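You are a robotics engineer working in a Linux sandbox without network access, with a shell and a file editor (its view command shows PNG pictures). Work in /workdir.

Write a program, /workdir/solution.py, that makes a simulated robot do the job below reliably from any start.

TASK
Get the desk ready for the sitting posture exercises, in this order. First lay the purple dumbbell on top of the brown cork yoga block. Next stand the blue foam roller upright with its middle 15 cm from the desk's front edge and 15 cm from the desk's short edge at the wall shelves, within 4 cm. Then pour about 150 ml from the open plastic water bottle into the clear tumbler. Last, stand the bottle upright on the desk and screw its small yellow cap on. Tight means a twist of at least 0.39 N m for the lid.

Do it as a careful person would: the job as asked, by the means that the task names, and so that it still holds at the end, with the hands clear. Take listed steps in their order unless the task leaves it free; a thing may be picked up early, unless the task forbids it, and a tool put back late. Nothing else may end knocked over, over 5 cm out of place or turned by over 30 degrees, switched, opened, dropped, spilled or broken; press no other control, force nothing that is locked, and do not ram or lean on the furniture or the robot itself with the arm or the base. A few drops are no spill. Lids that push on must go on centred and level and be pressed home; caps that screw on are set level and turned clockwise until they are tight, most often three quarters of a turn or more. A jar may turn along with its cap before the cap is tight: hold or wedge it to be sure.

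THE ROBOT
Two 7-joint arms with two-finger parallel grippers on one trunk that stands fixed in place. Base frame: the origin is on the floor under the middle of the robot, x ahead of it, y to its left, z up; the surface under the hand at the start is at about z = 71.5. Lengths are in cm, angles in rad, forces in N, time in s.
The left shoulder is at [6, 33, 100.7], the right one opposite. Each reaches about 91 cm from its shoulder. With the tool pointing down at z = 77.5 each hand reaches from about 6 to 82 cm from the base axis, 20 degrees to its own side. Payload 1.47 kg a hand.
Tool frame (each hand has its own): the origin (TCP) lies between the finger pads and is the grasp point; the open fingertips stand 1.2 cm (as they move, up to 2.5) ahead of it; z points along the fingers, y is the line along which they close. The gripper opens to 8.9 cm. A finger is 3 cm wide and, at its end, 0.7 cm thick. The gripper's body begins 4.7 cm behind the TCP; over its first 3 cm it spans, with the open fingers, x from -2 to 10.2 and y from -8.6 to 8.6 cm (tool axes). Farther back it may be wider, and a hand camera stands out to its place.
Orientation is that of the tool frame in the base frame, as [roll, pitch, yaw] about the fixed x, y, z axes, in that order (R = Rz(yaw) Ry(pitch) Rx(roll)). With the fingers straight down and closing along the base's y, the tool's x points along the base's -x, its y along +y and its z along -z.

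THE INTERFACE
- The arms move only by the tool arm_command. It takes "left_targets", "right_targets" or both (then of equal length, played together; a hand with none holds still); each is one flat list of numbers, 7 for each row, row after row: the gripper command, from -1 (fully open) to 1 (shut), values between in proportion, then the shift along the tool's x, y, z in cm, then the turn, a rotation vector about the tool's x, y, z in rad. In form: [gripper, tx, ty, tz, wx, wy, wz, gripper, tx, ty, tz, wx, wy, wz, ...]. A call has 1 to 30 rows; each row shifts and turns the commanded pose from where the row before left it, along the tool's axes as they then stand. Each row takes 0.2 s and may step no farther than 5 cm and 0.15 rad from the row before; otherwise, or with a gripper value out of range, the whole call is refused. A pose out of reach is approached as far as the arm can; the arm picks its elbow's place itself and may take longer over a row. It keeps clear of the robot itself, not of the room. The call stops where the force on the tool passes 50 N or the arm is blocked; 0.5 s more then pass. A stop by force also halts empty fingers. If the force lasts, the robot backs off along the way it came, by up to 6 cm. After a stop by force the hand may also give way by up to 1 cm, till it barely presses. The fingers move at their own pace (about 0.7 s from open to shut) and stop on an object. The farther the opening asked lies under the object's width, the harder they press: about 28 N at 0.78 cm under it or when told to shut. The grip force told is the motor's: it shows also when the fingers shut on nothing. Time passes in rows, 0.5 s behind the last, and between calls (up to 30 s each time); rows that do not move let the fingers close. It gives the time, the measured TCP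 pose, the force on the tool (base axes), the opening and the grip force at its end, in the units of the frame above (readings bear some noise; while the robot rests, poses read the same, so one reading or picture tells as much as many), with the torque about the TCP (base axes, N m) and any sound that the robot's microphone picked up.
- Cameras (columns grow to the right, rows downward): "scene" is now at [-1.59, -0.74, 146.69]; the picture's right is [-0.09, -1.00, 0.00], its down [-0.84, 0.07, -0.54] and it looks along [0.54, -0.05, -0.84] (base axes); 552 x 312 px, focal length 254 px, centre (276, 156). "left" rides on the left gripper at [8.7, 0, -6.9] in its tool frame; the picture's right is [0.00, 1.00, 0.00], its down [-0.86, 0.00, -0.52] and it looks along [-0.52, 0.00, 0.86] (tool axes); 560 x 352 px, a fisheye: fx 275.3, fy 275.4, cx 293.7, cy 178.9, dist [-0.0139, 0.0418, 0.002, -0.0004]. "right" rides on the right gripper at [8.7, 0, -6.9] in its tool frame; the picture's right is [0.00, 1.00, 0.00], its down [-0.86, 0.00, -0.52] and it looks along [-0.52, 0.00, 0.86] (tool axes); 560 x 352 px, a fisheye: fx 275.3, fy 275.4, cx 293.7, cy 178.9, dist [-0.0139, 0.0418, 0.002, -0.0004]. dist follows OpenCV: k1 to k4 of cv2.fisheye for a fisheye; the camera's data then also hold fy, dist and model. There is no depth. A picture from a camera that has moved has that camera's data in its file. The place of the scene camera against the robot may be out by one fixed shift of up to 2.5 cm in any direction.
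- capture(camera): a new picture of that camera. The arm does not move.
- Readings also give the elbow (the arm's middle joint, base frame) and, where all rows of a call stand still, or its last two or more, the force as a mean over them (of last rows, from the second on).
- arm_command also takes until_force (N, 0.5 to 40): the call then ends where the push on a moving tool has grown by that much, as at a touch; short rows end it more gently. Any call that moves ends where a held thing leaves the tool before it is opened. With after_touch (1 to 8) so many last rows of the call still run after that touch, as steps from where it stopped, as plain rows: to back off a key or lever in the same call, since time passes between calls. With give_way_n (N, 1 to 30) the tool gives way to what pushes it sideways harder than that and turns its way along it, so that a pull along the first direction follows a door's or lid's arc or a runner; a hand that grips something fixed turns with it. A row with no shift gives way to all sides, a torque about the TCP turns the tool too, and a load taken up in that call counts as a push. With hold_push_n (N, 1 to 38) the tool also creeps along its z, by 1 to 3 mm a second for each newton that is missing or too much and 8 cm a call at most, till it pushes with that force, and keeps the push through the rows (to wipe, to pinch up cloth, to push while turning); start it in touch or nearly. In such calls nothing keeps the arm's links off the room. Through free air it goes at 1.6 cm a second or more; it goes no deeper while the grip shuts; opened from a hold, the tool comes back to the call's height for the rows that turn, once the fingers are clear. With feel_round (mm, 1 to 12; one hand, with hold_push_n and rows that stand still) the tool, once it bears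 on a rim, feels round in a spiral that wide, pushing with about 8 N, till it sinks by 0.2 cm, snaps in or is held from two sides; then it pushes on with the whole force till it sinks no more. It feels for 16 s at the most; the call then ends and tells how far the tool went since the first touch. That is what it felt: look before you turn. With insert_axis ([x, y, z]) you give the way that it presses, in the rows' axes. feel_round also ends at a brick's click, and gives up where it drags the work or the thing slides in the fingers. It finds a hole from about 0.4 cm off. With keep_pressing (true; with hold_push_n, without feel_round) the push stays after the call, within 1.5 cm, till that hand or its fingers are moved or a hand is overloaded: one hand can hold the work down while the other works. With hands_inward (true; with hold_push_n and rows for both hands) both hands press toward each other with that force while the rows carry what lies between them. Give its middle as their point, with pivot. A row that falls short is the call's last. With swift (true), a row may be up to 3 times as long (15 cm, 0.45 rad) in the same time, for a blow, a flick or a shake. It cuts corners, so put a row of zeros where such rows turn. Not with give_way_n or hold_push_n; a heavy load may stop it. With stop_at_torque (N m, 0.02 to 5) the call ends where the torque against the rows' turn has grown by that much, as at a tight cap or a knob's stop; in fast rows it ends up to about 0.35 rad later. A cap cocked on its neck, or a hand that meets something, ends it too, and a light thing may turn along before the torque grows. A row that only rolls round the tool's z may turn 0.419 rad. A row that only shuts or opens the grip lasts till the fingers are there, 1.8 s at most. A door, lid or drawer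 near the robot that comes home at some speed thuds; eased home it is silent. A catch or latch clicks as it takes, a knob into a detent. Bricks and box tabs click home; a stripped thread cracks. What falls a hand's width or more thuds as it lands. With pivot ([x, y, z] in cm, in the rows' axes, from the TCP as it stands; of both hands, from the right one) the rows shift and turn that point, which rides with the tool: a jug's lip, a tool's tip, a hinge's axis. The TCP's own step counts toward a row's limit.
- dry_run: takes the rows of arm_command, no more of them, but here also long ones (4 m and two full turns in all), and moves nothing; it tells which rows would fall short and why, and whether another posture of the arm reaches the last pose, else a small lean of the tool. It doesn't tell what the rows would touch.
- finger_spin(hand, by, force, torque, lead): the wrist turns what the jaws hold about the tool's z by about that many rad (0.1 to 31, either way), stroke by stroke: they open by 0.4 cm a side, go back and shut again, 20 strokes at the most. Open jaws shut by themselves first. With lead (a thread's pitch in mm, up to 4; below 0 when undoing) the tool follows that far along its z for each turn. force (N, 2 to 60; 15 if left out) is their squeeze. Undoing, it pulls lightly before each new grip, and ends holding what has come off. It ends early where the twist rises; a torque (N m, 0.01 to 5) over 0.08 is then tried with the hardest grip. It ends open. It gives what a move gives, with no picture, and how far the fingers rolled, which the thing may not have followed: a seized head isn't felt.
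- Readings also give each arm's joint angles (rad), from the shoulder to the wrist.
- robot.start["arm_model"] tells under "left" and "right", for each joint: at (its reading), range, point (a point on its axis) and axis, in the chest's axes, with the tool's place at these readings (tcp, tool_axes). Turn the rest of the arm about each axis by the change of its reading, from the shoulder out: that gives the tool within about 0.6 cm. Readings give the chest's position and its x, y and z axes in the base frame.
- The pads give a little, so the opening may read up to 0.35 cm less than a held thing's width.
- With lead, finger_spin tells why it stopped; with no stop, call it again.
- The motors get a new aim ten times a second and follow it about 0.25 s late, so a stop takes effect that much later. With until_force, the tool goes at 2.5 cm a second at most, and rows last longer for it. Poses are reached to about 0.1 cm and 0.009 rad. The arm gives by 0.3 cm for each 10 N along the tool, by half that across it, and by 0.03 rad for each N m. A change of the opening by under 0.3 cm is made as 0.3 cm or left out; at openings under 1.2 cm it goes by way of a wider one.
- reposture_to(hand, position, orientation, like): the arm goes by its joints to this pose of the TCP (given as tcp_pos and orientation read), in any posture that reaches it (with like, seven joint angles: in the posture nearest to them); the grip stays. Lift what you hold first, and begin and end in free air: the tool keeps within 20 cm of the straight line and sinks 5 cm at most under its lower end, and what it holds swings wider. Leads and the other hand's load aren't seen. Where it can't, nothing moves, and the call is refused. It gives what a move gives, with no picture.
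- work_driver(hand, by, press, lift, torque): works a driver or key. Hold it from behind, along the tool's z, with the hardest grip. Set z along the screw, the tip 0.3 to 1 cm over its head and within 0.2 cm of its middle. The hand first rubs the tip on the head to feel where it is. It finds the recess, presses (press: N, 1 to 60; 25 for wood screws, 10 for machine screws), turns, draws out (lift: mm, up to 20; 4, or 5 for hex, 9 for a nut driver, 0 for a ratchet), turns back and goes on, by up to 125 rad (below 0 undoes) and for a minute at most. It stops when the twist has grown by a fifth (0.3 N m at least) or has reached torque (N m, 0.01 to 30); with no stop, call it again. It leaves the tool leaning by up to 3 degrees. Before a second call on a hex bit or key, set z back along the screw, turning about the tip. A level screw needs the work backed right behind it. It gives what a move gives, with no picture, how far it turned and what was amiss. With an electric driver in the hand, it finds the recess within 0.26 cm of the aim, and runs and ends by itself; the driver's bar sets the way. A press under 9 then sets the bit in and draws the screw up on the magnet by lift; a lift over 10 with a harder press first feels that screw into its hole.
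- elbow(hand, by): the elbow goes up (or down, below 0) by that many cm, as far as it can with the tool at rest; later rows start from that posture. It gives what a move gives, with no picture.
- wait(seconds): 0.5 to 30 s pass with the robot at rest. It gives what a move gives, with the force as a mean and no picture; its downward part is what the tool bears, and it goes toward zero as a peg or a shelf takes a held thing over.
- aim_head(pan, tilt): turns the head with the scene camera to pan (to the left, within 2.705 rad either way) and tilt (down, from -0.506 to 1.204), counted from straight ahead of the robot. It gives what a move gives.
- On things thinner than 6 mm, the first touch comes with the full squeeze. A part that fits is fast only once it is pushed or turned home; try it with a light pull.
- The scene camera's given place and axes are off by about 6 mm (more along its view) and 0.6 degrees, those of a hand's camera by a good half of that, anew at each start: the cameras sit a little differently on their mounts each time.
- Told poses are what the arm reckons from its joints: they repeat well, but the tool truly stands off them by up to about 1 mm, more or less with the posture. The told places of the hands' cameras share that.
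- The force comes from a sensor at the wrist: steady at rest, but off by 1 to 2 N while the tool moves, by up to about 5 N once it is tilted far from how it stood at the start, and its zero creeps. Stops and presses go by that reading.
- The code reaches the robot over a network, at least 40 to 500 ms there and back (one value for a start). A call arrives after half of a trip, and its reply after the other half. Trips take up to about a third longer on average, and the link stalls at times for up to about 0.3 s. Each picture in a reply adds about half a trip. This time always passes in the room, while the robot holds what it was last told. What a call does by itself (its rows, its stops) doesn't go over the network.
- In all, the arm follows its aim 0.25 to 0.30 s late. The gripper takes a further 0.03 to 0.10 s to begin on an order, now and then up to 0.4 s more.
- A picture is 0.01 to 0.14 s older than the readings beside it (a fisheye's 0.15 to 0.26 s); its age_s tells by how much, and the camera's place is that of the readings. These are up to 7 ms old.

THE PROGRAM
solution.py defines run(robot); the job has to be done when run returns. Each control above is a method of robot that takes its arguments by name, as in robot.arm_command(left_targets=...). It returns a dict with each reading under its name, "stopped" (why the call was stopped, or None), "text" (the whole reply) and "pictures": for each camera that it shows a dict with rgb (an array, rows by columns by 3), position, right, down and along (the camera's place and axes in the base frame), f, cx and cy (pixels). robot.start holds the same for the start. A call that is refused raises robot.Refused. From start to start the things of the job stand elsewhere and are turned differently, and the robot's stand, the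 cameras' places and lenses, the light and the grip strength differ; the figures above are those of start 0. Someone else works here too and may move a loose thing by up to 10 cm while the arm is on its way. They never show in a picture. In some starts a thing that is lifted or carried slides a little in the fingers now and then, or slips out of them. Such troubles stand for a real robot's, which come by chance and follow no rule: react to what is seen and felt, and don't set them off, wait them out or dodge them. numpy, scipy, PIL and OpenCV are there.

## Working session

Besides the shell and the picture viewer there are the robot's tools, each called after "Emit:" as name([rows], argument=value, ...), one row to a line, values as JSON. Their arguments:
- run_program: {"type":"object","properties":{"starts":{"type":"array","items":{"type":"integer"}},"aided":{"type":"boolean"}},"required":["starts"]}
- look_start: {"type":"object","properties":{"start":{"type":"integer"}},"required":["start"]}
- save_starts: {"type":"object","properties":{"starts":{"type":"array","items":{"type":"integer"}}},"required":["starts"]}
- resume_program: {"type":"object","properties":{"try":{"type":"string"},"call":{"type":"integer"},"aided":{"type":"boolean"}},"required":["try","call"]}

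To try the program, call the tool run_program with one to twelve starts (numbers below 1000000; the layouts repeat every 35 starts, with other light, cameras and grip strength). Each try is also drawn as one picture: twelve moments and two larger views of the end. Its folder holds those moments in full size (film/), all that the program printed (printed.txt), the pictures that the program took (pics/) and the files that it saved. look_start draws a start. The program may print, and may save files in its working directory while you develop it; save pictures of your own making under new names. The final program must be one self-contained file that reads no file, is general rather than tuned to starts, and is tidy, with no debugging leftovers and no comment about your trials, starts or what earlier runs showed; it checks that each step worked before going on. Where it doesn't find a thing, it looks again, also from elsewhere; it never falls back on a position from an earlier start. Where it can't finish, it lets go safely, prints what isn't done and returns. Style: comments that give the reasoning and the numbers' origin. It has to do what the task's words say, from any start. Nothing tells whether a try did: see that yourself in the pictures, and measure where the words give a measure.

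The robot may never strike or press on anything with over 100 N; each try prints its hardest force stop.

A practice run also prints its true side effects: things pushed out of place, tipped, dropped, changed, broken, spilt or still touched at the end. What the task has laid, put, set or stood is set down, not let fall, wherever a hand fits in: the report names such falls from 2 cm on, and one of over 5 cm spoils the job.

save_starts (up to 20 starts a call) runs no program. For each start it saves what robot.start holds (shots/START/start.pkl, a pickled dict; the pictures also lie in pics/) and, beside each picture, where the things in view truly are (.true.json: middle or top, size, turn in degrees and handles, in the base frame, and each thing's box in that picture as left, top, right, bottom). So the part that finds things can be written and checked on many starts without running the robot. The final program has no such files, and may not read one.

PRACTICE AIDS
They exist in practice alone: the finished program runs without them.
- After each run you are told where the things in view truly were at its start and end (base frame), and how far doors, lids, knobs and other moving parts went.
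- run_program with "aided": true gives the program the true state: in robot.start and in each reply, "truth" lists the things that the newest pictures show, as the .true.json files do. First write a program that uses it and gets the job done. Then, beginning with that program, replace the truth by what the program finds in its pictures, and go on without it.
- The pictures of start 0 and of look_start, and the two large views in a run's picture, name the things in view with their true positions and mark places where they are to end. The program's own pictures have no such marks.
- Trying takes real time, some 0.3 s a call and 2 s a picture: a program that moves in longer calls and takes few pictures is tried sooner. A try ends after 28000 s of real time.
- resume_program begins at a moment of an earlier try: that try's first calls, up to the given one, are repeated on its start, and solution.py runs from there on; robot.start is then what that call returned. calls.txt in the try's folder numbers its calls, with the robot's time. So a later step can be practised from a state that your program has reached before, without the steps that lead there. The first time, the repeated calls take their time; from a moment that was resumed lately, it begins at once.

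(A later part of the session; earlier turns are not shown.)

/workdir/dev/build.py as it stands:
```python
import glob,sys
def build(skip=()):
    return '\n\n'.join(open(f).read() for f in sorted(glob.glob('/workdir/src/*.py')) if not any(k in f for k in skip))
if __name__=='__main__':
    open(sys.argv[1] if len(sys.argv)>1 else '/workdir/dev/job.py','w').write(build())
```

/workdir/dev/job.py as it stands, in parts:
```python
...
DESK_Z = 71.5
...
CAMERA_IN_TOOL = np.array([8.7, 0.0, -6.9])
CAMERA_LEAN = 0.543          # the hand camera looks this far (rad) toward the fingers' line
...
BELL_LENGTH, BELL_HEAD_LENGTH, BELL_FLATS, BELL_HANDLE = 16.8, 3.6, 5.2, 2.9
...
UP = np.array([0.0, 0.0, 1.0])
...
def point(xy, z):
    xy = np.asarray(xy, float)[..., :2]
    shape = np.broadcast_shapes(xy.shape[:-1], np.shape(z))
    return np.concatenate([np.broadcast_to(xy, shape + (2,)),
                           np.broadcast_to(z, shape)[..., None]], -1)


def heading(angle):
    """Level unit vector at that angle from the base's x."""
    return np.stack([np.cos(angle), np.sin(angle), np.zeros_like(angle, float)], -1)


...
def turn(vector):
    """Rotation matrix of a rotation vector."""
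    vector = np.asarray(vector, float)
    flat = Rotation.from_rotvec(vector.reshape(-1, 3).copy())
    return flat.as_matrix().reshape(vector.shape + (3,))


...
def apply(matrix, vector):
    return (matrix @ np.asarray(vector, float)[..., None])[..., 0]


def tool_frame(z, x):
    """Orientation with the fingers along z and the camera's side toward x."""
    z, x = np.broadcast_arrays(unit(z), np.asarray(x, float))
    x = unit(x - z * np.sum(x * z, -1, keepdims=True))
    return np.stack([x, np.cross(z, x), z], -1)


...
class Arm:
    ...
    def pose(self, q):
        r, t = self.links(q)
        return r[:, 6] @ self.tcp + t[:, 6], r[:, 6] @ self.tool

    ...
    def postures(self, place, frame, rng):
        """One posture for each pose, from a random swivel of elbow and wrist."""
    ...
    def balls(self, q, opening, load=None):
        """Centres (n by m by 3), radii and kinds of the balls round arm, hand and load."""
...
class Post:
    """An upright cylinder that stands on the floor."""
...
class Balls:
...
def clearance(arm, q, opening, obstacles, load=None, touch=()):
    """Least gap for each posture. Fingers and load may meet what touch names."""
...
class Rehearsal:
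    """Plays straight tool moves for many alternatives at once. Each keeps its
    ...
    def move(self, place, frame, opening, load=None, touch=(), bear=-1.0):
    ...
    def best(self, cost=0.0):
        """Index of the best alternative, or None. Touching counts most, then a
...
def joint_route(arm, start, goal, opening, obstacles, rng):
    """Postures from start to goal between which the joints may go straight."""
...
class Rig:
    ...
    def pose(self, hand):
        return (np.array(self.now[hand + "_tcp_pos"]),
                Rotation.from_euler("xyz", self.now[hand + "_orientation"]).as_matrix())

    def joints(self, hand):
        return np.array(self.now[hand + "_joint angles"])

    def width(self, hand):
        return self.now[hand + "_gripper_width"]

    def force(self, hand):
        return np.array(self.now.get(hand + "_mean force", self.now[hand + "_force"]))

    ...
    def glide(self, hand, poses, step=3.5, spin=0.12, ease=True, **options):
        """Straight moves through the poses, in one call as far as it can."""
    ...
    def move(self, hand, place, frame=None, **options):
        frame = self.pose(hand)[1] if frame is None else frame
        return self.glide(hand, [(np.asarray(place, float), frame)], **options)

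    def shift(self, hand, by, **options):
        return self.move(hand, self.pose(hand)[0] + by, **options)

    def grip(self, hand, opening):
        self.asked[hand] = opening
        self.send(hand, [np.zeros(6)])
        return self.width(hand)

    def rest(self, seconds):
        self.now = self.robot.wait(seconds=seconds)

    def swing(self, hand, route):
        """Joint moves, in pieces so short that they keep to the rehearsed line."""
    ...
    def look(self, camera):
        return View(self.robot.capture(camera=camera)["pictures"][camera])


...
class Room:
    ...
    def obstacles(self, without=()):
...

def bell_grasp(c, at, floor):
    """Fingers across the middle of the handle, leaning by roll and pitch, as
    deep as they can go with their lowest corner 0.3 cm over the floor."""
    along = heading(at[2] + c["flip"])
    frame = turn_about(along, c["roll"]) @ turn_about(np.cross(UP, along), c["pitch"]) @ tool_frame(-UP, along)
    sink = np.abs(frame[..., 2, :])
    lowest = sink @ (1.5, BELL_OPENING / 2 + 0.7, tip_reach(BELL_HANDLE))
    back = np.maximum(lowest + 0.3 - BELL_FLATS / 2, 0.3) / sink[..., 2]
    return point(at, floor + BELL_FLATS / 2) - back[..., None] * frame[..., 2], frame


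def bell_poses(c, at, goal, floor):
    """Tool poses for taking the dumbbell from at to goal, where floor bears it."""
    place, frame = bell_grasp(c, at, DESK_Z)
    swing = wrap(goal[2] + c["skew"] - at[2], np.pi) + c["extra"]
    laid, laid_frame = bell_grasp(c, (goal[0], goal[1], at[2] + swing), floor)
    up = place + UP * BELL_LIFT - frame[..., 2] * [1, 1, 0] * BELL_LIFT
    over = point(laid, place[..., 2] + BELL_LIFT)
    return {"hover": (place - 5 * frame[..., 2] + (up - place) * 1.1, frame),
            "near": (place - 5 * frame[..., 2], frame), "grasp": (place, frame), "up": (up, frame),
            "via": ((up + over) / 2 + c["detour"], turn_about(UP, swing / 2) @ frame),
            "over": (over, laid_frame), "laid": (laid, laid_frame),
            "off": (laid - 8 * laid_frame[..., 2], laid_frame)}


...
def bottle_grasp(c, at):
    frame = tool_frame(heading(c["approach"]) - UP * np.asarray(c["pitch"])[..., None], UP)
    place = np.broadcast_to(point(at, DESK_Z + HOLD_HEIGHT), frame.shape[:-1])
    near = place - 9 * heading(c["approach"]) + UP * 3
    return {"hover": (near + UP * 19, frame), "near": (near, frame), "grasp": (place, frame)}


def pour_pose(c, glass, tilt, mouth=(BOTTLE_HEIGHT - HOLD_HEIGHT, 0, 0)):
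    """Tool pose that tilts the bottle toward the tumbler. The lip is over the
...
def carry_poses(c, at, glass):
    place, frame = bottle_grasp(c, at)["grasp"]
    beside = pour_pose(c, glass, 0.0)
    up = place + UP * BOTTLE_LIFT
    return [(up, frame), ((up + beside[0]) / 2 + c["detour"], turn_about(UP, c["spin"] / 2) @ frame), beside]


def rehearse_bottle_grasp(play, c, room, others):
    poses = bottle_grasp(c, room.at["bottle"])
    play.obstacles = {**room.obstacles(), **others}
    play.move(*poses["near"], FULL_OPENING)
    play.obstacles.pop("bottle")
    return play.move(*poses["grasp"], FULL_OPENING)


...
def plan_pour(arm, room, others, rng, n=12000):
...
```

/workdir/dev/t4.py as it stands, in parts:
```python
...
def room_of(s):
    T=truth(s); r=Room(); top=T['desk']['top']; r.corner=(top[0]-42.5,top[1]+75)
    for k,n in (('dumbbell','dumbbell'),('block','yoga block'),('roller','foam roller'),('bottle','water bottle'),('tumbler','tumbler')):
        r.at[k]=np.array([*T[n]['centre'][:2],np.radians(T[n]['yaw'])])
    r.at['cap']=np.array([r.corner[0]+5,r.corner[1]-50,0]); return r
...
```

```bash
cd /workdir; python3 - <<'E'
s=open('src/60_room.py').read()
s=s.replace('''def bell_grasp(c, at, floor):''','''def bell_grasp(c, xy, yaw, floor):''').replace('along = heading(at[2] + c["flip"])','along = heading(yaw + c["flip"])').replace('return point(at, floor + BELL_FLATS / 2) - back','return point(xy, floor + BELL_FLATS / 2) - back')
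s=s.replace('bell_grasp(c, at, DESK_Z)','bell_grasp(c, at, at[2], DESK_Z)').replace('bell_grasp(c, (goal[0], goal[1], at[2] + swing), floor)','bell_grasp(c, goal, at[2] + swing, floor)')
s+='''

# ---- Viewpoints -------------------------------------------------------------


def camera_pose(eye, target, top):
    """Tool pose that puts the hand camera at eye, looking at target, with top up in the picture."""
    frame = tool_frame(target - eye, top) @ turn((0, CAMERA_LEAN, 0))
    return eye - apply(frame, CAMERA_IN_TOOL), frame
'''
open('src/60_room.py','w').write(s)
E
python3 dev/build.py; export OMP_NUM_THREADS=1; python3 dev/t4.py bell
cat > solution.py <<'E'
import sys,pickle; sys.path.insert(0,'/workdir/dev')
from job import *; from dbg import *; from t4 import room_of
def run(robot):
    g=Rig(robot); rng=np.random.default_rng(0); room=room_of(16)
    h='left'; arm=g.arms[h]; T=room.at['tumbler']; B=room.at['bottle']
    g.shift('left',UP*5); g.move('right',[35,-45,115])
    def oth(hh,qs=None):
        cen,rad,_=g.arms[hh].balls(np.array([g.joints(hh)]) if qs is None else qs,8.9); return {'other':Balls(cen.reshape(-1,3),np.tile(rad,len(cen)))}
    c=plan_pour(arm,room,{},rng); print(c)
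    one={k:np.array([v]) for k,v in c.items()}
    play=rehearse_bottle_grasp(Rehearsal(arm,one['q'],{}),one,room,{}); qs=[c['q'],play.q[0].copy()]
    for p in carry_poses(one,B,T)+[pour_pose(one,T,t) for t in np.linspace(0,1.6,5)]: qs.append(play.move(*p,6.4,bear=-9).q[0].copy())
    la=g.arms['right']; m=3000
    ob2={**room.obstacles(),**oth(h,np.array(qs)),'b':Post(T,6,96)}
    a=rng.uniform(-np.pi,np.pi,m); el=np.radians(rng.uniform(25,40,m)); dist=rng.uniform(22,34,m)
    tg=point(T,DESK_Z+6); eye=tg+(heading(a)*np.cos(el)[:,None]+UP*np.sin(el)[:,None])*dist[:,None]
    Pw,Fw=camera_pose(eye,tg,UP)
    q,ok=la.postures(Pw+UP*15,Fw,rng); w=Rehearsal(la,q,ob2,ok).move(Pw,Fw,8.9); j=w.best(2*np.abs(a*0+1-np.cos(a-c['toward']))+dist*0.2); print('watch',w.alive.sum(),a[j],el[j],dist[j],w.gap[j])
    route=joint_route(la,g.joints('right'),w.first[j],8.9,{**room.obstacles(),**oth(h)},rng); print(route,g.swing('right',route)); g.move('right',Pw[j],Fw[j]); g.look('right')
    route=joint_route(arm,g.joints(h),c['q'],8.9,{**room.obstacles(),**oth('right')},rng); print(route, g.swing(h,route), g.joints(h),g.now['clock'])
    G=bottle_grasp(c,B); g.look(h)
    print(g.move(h,*G['near'])); g.look(h); g.look('scene')
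    def weigh(tag,s=2):
        g.rest(s); print(tag,g.now['clock'],g.force(h),g.now[h+'_wrist_torque'],g.width(h),g.now[h+'_grasp_force'],g.joints(h)); return g.force(h)[2]
    print(g.move(h,*G['grasp'],step=2)); weigh('open'); g.look(h)
    C=carry_poses(c,B,T)
    for k in range(3):
        print(g.grip(h,0)); print(g.move(h,*C[0],step=1))
        if weigh('lifted')<-2: break
        g.grip(h,8.9); g.move(h,*G['grasp'])
    g.look(h)
    po=lambda th: pour_pose(c,T,np.radians(th))
    print(g.glide(h,C[1:],step=2)); weigh('beside')
    print(g.glide(h,[po(t) for t in (15,30,45)],step=1.5,spin=0.06)); weigh(45)
    for th in [55,60,64,68,71,74,77,80,83]:
        print(g.move(h,*po(th),step=1.5,spin=0.03)); g.look('right'); weigh(th,1); weigh(th,1);print([ (k,v) for k,v in g.now.items() if 'sound' in k or 'mic' in k])
        g.look('right')
    g.look('scene');g.look(h)
    g.glide(h,[po(t) for t in (70,55,45)],step=1.5,spin=0.06); weigh(45)
    g.glide(h,[po(t) for t in (30,15,0)],step=1.5,spin=0.06)
    weigh('beside'); g.look('right'); g.glide(h,C[1::-1],step=2); weigh('lifted'); g.look(h)
    g.shift(h,-UP*2.5);print(g.shift(h,-UP*1,until_force=2,step=0.2)); g.grip(h,8.9); weigh('open'); g.move(h,*G['near']);g.look(h);g.move(h,*G['hover'])
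    g.look('right'); print(g.now['text'])
E
```

```text
0 0.6 cost=5.68 gap=0.86 spare=0.4 alive=30 roll=-0.4 pitch=-0.07 skew=-0.07 detour=[ -0.38 -17.64   0.3 ]
1 0.5 cost=6.32 gap=0.5 spare=0.4 alive=23 roll=-0.07 pitch=-0.31 skew=-0.03 detour=[ 20.16 -11.3    0.91]
2 1.1 cost=1.89 gap=2.5 spare=0.4 alive=45 roll=0.21 pitch=-0.28 skew=-0.04 detour=[12.65 -4.57  0.04]
3 0.4 cost=9.92 gap=0.27 spare=0.4 alive=2 roll=-0.3 pitch=0.36 skew=-0.09 detour=[10.93 -8.11 14.2 ]
4 0.5 cost=5.98 gap=0.73 spare=0.4 alive=17 roll=0.44 pitch=0.05 skew=-0.01 detour=[  0.12 -15.9    0.04]
5 0.8 cost=2.27 gap=2.5 spare=0.4 alive=35 roll=0.36 pitch=-0.23 skew=-0.05 detour=[8.72 0.61 0.55]
6 0.7 cost=6.56 gap=0.45 spare=0.36 alive=40 roll=0.01 pitch=-0.19 skew=0.08 detour=[10.91 -6.21  3.19]
7 0.6 cost=3.35 gap=1.46 spare=0.4 alive=18 roll=0.11 pitch=-0.03 skew=0.06 detour=[  5.18 -18.97   0.32]
9 0.8 cost=2.15 gap=2.14 spare=0.4 alive=66 roll=-0.11 pitch=-0.11 skew=0.08 detour=[5.33 9.93 0.88]
10 0.9 cost=4.72 gap=0.92 spare=0.4 alive=59 roll=0.03 pitch=-0.19 skew=0.03 detour=[23.21 -5.21  0.  ]
11 0.8 cost=3.36 gap=1.44 spare=0.4 alive=137 roll=0.22 pitch=0.16 skew=-0.0 detour=[2.39 2.36 1.15]
12 1.0 cost=2.85 gap=1.95 spare=0.4 alive=272 roll=-0.24 pitch=-0.34 skew=0.01 detour=[ 1.75 -4.02  0.17]
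13 0.8 cost=2.94 gap=2.09 spare=0.4 alive=50 roll=0.28 pitch=-0.13 skew=-0.04 detour=[ 20.2  -14.12   0.  ]
15 0.9 cost=2.17 gap=2.5 spare=0.4 alive=119 roll=-0.22 pitch=0.4 skew=-0.05 detour=[10.18 -3.31  0.07]
16 0.8 cost=7.68 gap=0.43 spare=0.33 alive=12 roll=-0.19 pitch=-0.29 skew=0.2 detour=[-4.08 -4.11  2.54]
17 1.5 cost=1.08 gap=2.5 spare=0.4 alive=285 roll=-0.01 pitch=0.1 skew=-0.08 detour=[10.06 -4.36  0.15]
18 0.5 cost=7.25 gap=1.02 spare=0.34 alive=21 roll=-0.43 pitch=-0.39 skew=-0.04 detour=[  8.8  -13.32   0.76]
19 0.7 cost=5.5 gap=0.35 spare=0.4 alive=36 roll=0.13 pitch=-0.02 skew=-0.04 detour=[16.75  1.12  0.02]
20 0.9 cost=3.01 gap=2.01 spare=0.4 alive=104 roll=0.28 pitch=0.25 skew=-0.02 detour=[  7.81 -10.07   1.36]
21 0.9 cost=2.12 gap=2.5 spare=0.4 alive=22 roll=0.35 pitch=-0.24 skew=0.01 detour=[ 4.75 -2.26  0.4 ]
22 1.2 cost=1.25 gap=2.5 spare=0.4 alive=260 roll=-0.13 pitch=0.16 skew=-0.09 detour=[-1.54 -9.21  0.  ]
23 0.8 cost=1.87 gap=2.43 spare=0.4 alive=193 roll=-0.31 pitch=0.15 skew=-0.05 detour=[-4.53 -8.72  0.09]
24 0.8 cost=2.24 gap=2.46 spare=0.4 alive=25 roll=0.31 pitch=-0.1 skew=-0.05 detour=[15.08 -6.44  0.6 ]
25 0.6 cost=4.53 gap=1.07 spare=0.4 alive=37 roll=0.31 pitch=-0.14 skew=-0.01 detour=[ 3.19 -8.1   0.  ]
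26 0.8 cost=1.72 gap=2.5 spare=0.4 alive=215 roll=-0.3 pitch=-0.18 skew=0.01 detour=[  1.86 -13.17   0.  ]
27 0.5 cost=5.03 gap=1.21 spare=0.4 alive=37 roll=0.28 pitch=-0.28 skew=-0.15 detour=[ 8.78 -8.53  0.43]
28 1.5 cost=0.87 gap=2.5 spare=0.4 alive=305 roll=0.03 pitch=0.01 skew=0.02 detour=[1.46 0.8  0.31]
29 0.5 cost=2.98 gap=2.13 spare=0.4 alive=57 roll=0.37 pitch=0.07 skew=0.05 detour=[17.35 -0.42  0.19]
30 1.0 cost=3.4 gap=1.35 spare=0.4 alive=133 roll=-0.19 pitch=0.15 skew=0.03 detour=[10.86 -1.08  0.02]
31 0.5 cost=7.4 gap=0.46 spare=0.4 alive=22 roll=0.24 pitch=-0.34 skew=0.11 detour=[  4.13 -10.02   8.12]
32 1.2 cost=1.04 gap=2.5 spare=0.4 alive=383 roll=0.05 pitch=-0.05 skew=-0.02 detour=[16.72 -6.41  0.  ]
33 0.7 cost=6.26 gap=0.68 spare=0.36 alive=26 roll=0.24 pitch=0.27 skew=0.14 detour=[9.49 6.99 0.02]
```

Emit:
run_program(starts=[16], aided=true)

```text
start 16: the program crashed; ended at 31 s after 15 calls; force stops 0; side effects: none; picture: runs/008_start16/film.png
truly, at the start (base frame, cm): dumbbell middle [54.0, 3.2, 74.1], turned 99.0 degrees; yoga block middle [82.4, 33.0, 75.2], turned 179.0 degrees; foam roller middle [38.3, 18.0, 86.5], turned 28.0 degrees; desk top [71.5, -35.0, 71.5], turned -90.0 degrees; water bottle middle [33.7, -24.5, 82.1], turned -98.0 degrees; tumbler middle [45.5, -30.4, 76.1], turned -169.0 degrees; start key middle [60.7, -24.5, 75.1], slid to -0.0 (shut 0.0, open 0.2); timer dial middle [62.5, -16.5, 75.9], turned to 0.0 degrees (shut 0.0, open 270.0); stretch timer middle [62.0, -20.0, 73.3], turned -90.0 degrees; hourglass middle [73.5, -30.5, 77.7], turned -90.0 degrees; lid middle [34.0, -10.0, 72.1], turned -90.0 degrees
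truly, at the end (base frame, cm): dumbbell middle [54.0, 3.2, 74.1], turned 99.0 degrees; yoga block middle [82.4, 33.0, 75.2], turned 179.0 degrees; foam roller middle [38.3, 18.0, 86.5], turned 28.0 degrees; desk top [71.5, -35.0, 71.5], turned -90.0 degrees; water bottle middle [33.7, -24.5, 82.1], turned -98.0 degrees; tumbler middle [45.5, -30.4, 76.1], turned -169.0 degrees; start key middle [60.7, -24.5, 75.1], slid to -0.0 (shut 0.0, open 0.2); face cloth middle [71.1, -52.1, 71.8], its own corners [[55.6, -36.3, 71.8], [55.3, -66.5, 71.8], [85.7, -67.3, 71.8], [85.9, -37.1, 71.8]], 100% lying open; stretch timer middle [62.0, -20.0, 73.3], turned -90.0 degrees; hourglass middle [73.5, -30.5, 77.7], turned -90.0 degrees; lid middle [34.0, -10.0, 72.1], turned -90.0 degrees; timer dial middle [62.5, -16.5, 75.9], turned to 0.0 degrees (shut 0.0, open 270.0); massage ball middle [66.0, -1.0, 75.2], turned -90.0 degrees
truly, parts that move: start key slides from 0 (shut) to 2 (open) mm: -0 at the start, -0 to -0 on the way, -0 at the end; timer dial turns from 0 (shut) to 270 (open) degrees: 0 at the start, 0 to 0 on the way, 0 at the end
{'approach': np.float64(-0.24642734865541938), 'pitch': np.float64(0.1524975712015278), 'spin': np.float64(0.11183386923228456), 'detour': array([-3.49,  0.57,  0.  ]), 'toward': np.float64(-1.3560471079539118), 'q': array([ 0.7 ,  0.5 ,  1.09,  2.02, -1.84,  1.69,  2.23]), 'cost': np.float64(2.090801744243427), 'gap': np.float64(1.9666647911071777), 'spare': np.float64(0.4), 'alive': np.int64(137), 'ahead': np.float64(0.3422802821113822)}
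watch 215 -1.5459705492397031 0.6262124252858354 22.550094329425036 2.5
[array([-1.78,  1.3 ,  1.39,  1.9 ,  0.13,  1.51, -1.82])] None
Traceback (most recent call last):
  File "solution.py", line 20, in run
    route=joint_route(arm,g.joints(h),c['q'],8.9,{**room.obstacles(),**oth('right')},rng); print(route, g.swing(h,route), g.joints(h),g.now['clock'])
                                                                                                        ~~~~~~~^^^^^^^^^
  File "/workdir/dev/job.py", line 444, in swing
    self.now = self.robot.reposture_to(
               ~~~~~~~~~~~~~~~~~~~~~~~^
Refused: it found no way there; nothing moved
```

```bash
cd /workdir; cat runs/008_start16/calls.txt | tr '\n' ';'; cat > solution.py <<'E'
import sys,pickle; sys.path.insert(0,'/workdir/dev')
from job import *; from dbg import *; from t4 import room_of
def run(robot):
    robot.start.update(robot.wait(seconds=0.5))
    g=Rig(robot); h='left'; arm=g.arms[h]
    goal=np.array([ 0.7 ,  0.5 ,  1.09,  2.02, -1.84,  1.69,  2.23]); q=g.joints(h); print(q,g.pose(h)); 
    cen,rad,_=g.arms['right'].balls(g.joints('right')[None],8.9); O={'o':Balls(cen[0],rad)}
    for like in np.linspace(q,goal,13)[1:]:
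        p,f=arm.pose(like[None])
        try:
            g.now=robot.reposture_to(hand=h, position=p[0].tolist(), like=like.tolist(),orientation=Rotation.from_matrix(f[0]).as_euler("xyz").tolist()); r='ok'
        except robot.Refused as e: r=str(e)
        print(like,p[0],clearance(arm,like[None],8.9,O),r,g.joints(h)-like,g.now['clock'])
E
```

```text
1 1.4 s arm_command;2 3.6 s arm_command;3 8.0 s reposture_to;4 10.3 s reposture_to;5 12.5 s reposture_to;6 14.8 s reposture_to;7 16.9 s reposture_to;8 19.2 s arm_command;9 19.8 s capture;10 22.2 s reposture_to;11 24.3 s reposture_to;12 26.4 s reposture_to;13 28.6 s reposture_to;14 30.6 s reposture_to;
```

Emit:
resume_program(try="runs/008_start16", call=14)

```text
start 16: the program ran to its end; ended at 48 s after 13 calls; force stops 0; side effects: none; picture: runs/009_start16/film.png
truly, at the start (base frame, cm): dumbbell middle [54.0, 3.2, 74.1], turned 99.0 degrees; yoga block middle [82.4, 33.0, 75.2], turned 179.0 degrees; foam roller middle [38.3, 18.0, 86.5], turned 28.0 degrees; desk top [71.5, -35.0, 71.5], turned -90.0 degrees; water bottle middle [33.7, -24.5, 82.1], turned -98.0 degrees; tumbler middle [45.5, -30.4, 76.1], turned -169.0 degrees; start key middle [60.7, -24.5, 75.1], slid to -0.0 (shut 0.0, open 0.2); timer dial middle [62.5, -16.5, 75.9], turned to 0.0 degrees (shut 0.0, open 270.0); stretch timer middle [62.0, -20.0, 73.3], turned -90.0 degrees; hourglass middle [73.5, -30.5, 77.7], turned -90.0 degrees; lid middle [34.0, -10.0, 72.1], turned -90.0 degrees
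truly, at the end (base frame, cm): dumbbell middle [54.0, 3.2, 74.1], turned 99.0 degrees; yoga block middle [82.4, 33.0, 75.2], turned 179.0 degrees; foam roller middle [38.3, 18.0, 86.5], turned 28.0 degrees; desk top [71.5, -35.0, 71.5], turned -90.0 degrees; water bottle middle [33.7, -24.5, 82.1], turned -98.0 degrees; tumbler middle [45.5, -30.4, 76.1], turned -169.0 degrees; start key middle [60.7, -24.5, 75.1], slid to -0.0 (shut 0.0, open 0.2); face cloth middle [71.1, -52.1, 71.8], its own corners [[55.6, -36.3, 71.8], [55.3, -66.5, 71.8], [85.7, -67.3, 71.8], [85.9, -37.1, 71.8]], 100% lying open; stretch timer middle [62.0, -20.0, 73.3], turned -90.0 degrees; hourglass middle [73.5, -30.5, 77.7], turned -90.0 degrees; timer dial middle [62.5, -16.5, 75.9], turned to 0.0 degrees (shut 0.0, open 270.0); lid middle [34.0, -10.0, 72.1], turned -90.0 degrees
truly, parts that move: start key slides from 0 (shut) to 2 (open) mm: -0 at the start, -0 to -0 on the way, -0 at the end; timer dial turns from 0 (shut) to 270 (open) degrees: 0 at the start, 0 to 0 on the way, 0 at the end
[ 0.72  0.38  0.88  1.93 -1.52  1.68  1.45] (array([ 33.56, -14.79, 102.91]), array([[ 0.28, -0.09,  0.96],
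       [-0.67, -0.73,  0.13],
       [ 0.69, -0.67, -0.26]]))
[ 0.72  0.39  0.89  1.94 -1.55  1.68  1.51] [ 32.95 -15.47 102.8 ] [5.08] ok [ 0.02 -0.   -0.02 -0.    0.01 -0.    0.  ] 33.5
[ 0.72  0.4   0.91  1.95 -1.57  1.68  1.58] [ 32.36 -16.12 102.7 ] [4.84] ok [ 0.03 -0.01 -0.03 -0.    0.01 -0.02  0.  ] 34.9
[ 0.72  0.41  0.93  1.95 -1.6   1.68  1.64] [ 31.75 -16.77 102.6 ] [4.65] ok [ 0.05 -0.01 -0.05 -0.    0.02 -0.01  0.  ] 36.2
[ 0.72  0.42  0.95  1.96 -1.63  1.68  1.71] [ 31.11 -17.41 102.52] [4.51] ok [ 0.03 -0.01 -0.04 -0.    0.02 -0.01  0.  ] 37.5
[ 0.71  0.43  0.97  1.97 -1.65  1.69  1.77] [ 30.44 -18.05 102.45] [4.22] ok [ 0.04 -0.02 -0.05  0.    0.02 -0.03  0.  ] 38.8
[ 0.71  0.44  0.98  1.98 -1.68  1.69  1.84] [ 29.75 -18.68 102.39] [3.25] ok [ 0.03 -0.02 -0.04 -0.    0.02 -0.02  0.  ] 40.1
[ 0.71  0.45  1.    1.98 -1.71  1.69  1.9 ] [ 29.03 -19.3  102.34] [2.31] ok [ 0.04 -0.03 -0.06 -0.    0.02 -0.03  0.  ] 41.4
[ 0.71  0.46  1.02  1.99 -1.73  1.69  1.97] [ 28.28 -19.91 102.31] [1.4] ok [-0.01  0.    0.01  0.   -0.    0.   -0.  ] 42.8
[ 0.71  0.47  1.04  2.   -1.76  1.69  2.03] [ 27.51 -20.51 102.29] [0.55] ok [ 0.   -0.   -0.   -0.    0.01 -0.   -0.  ] 44.1
[ 0.7   0.48  1.05  2.01 -1.79  1.69  2.1 ] [ 26.72 -21.1  102.29] [-0.23] ok [ 0.01 -0.01 -0.02  0.    0.01 -0.02  0.  ] 45.4
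[ 0.7   0.49  1.07  2.01 -1.81  1.69  2.16] [ 25.91 -21.67 102.31] [-0.88] ok [-0.02  0.02  0.03 -0.   -0.01  0.02 -0.  ] 46.8
[ 0.7   0.5   1.09  2.02 -1.84  1.69  2.23] [ 25.07 -22.23 102.34] [-1.38] it found no way there; nothing moved [-0.01  0.01  0.01 -0.01  0.01  0.02 -0.07] 46.8
```

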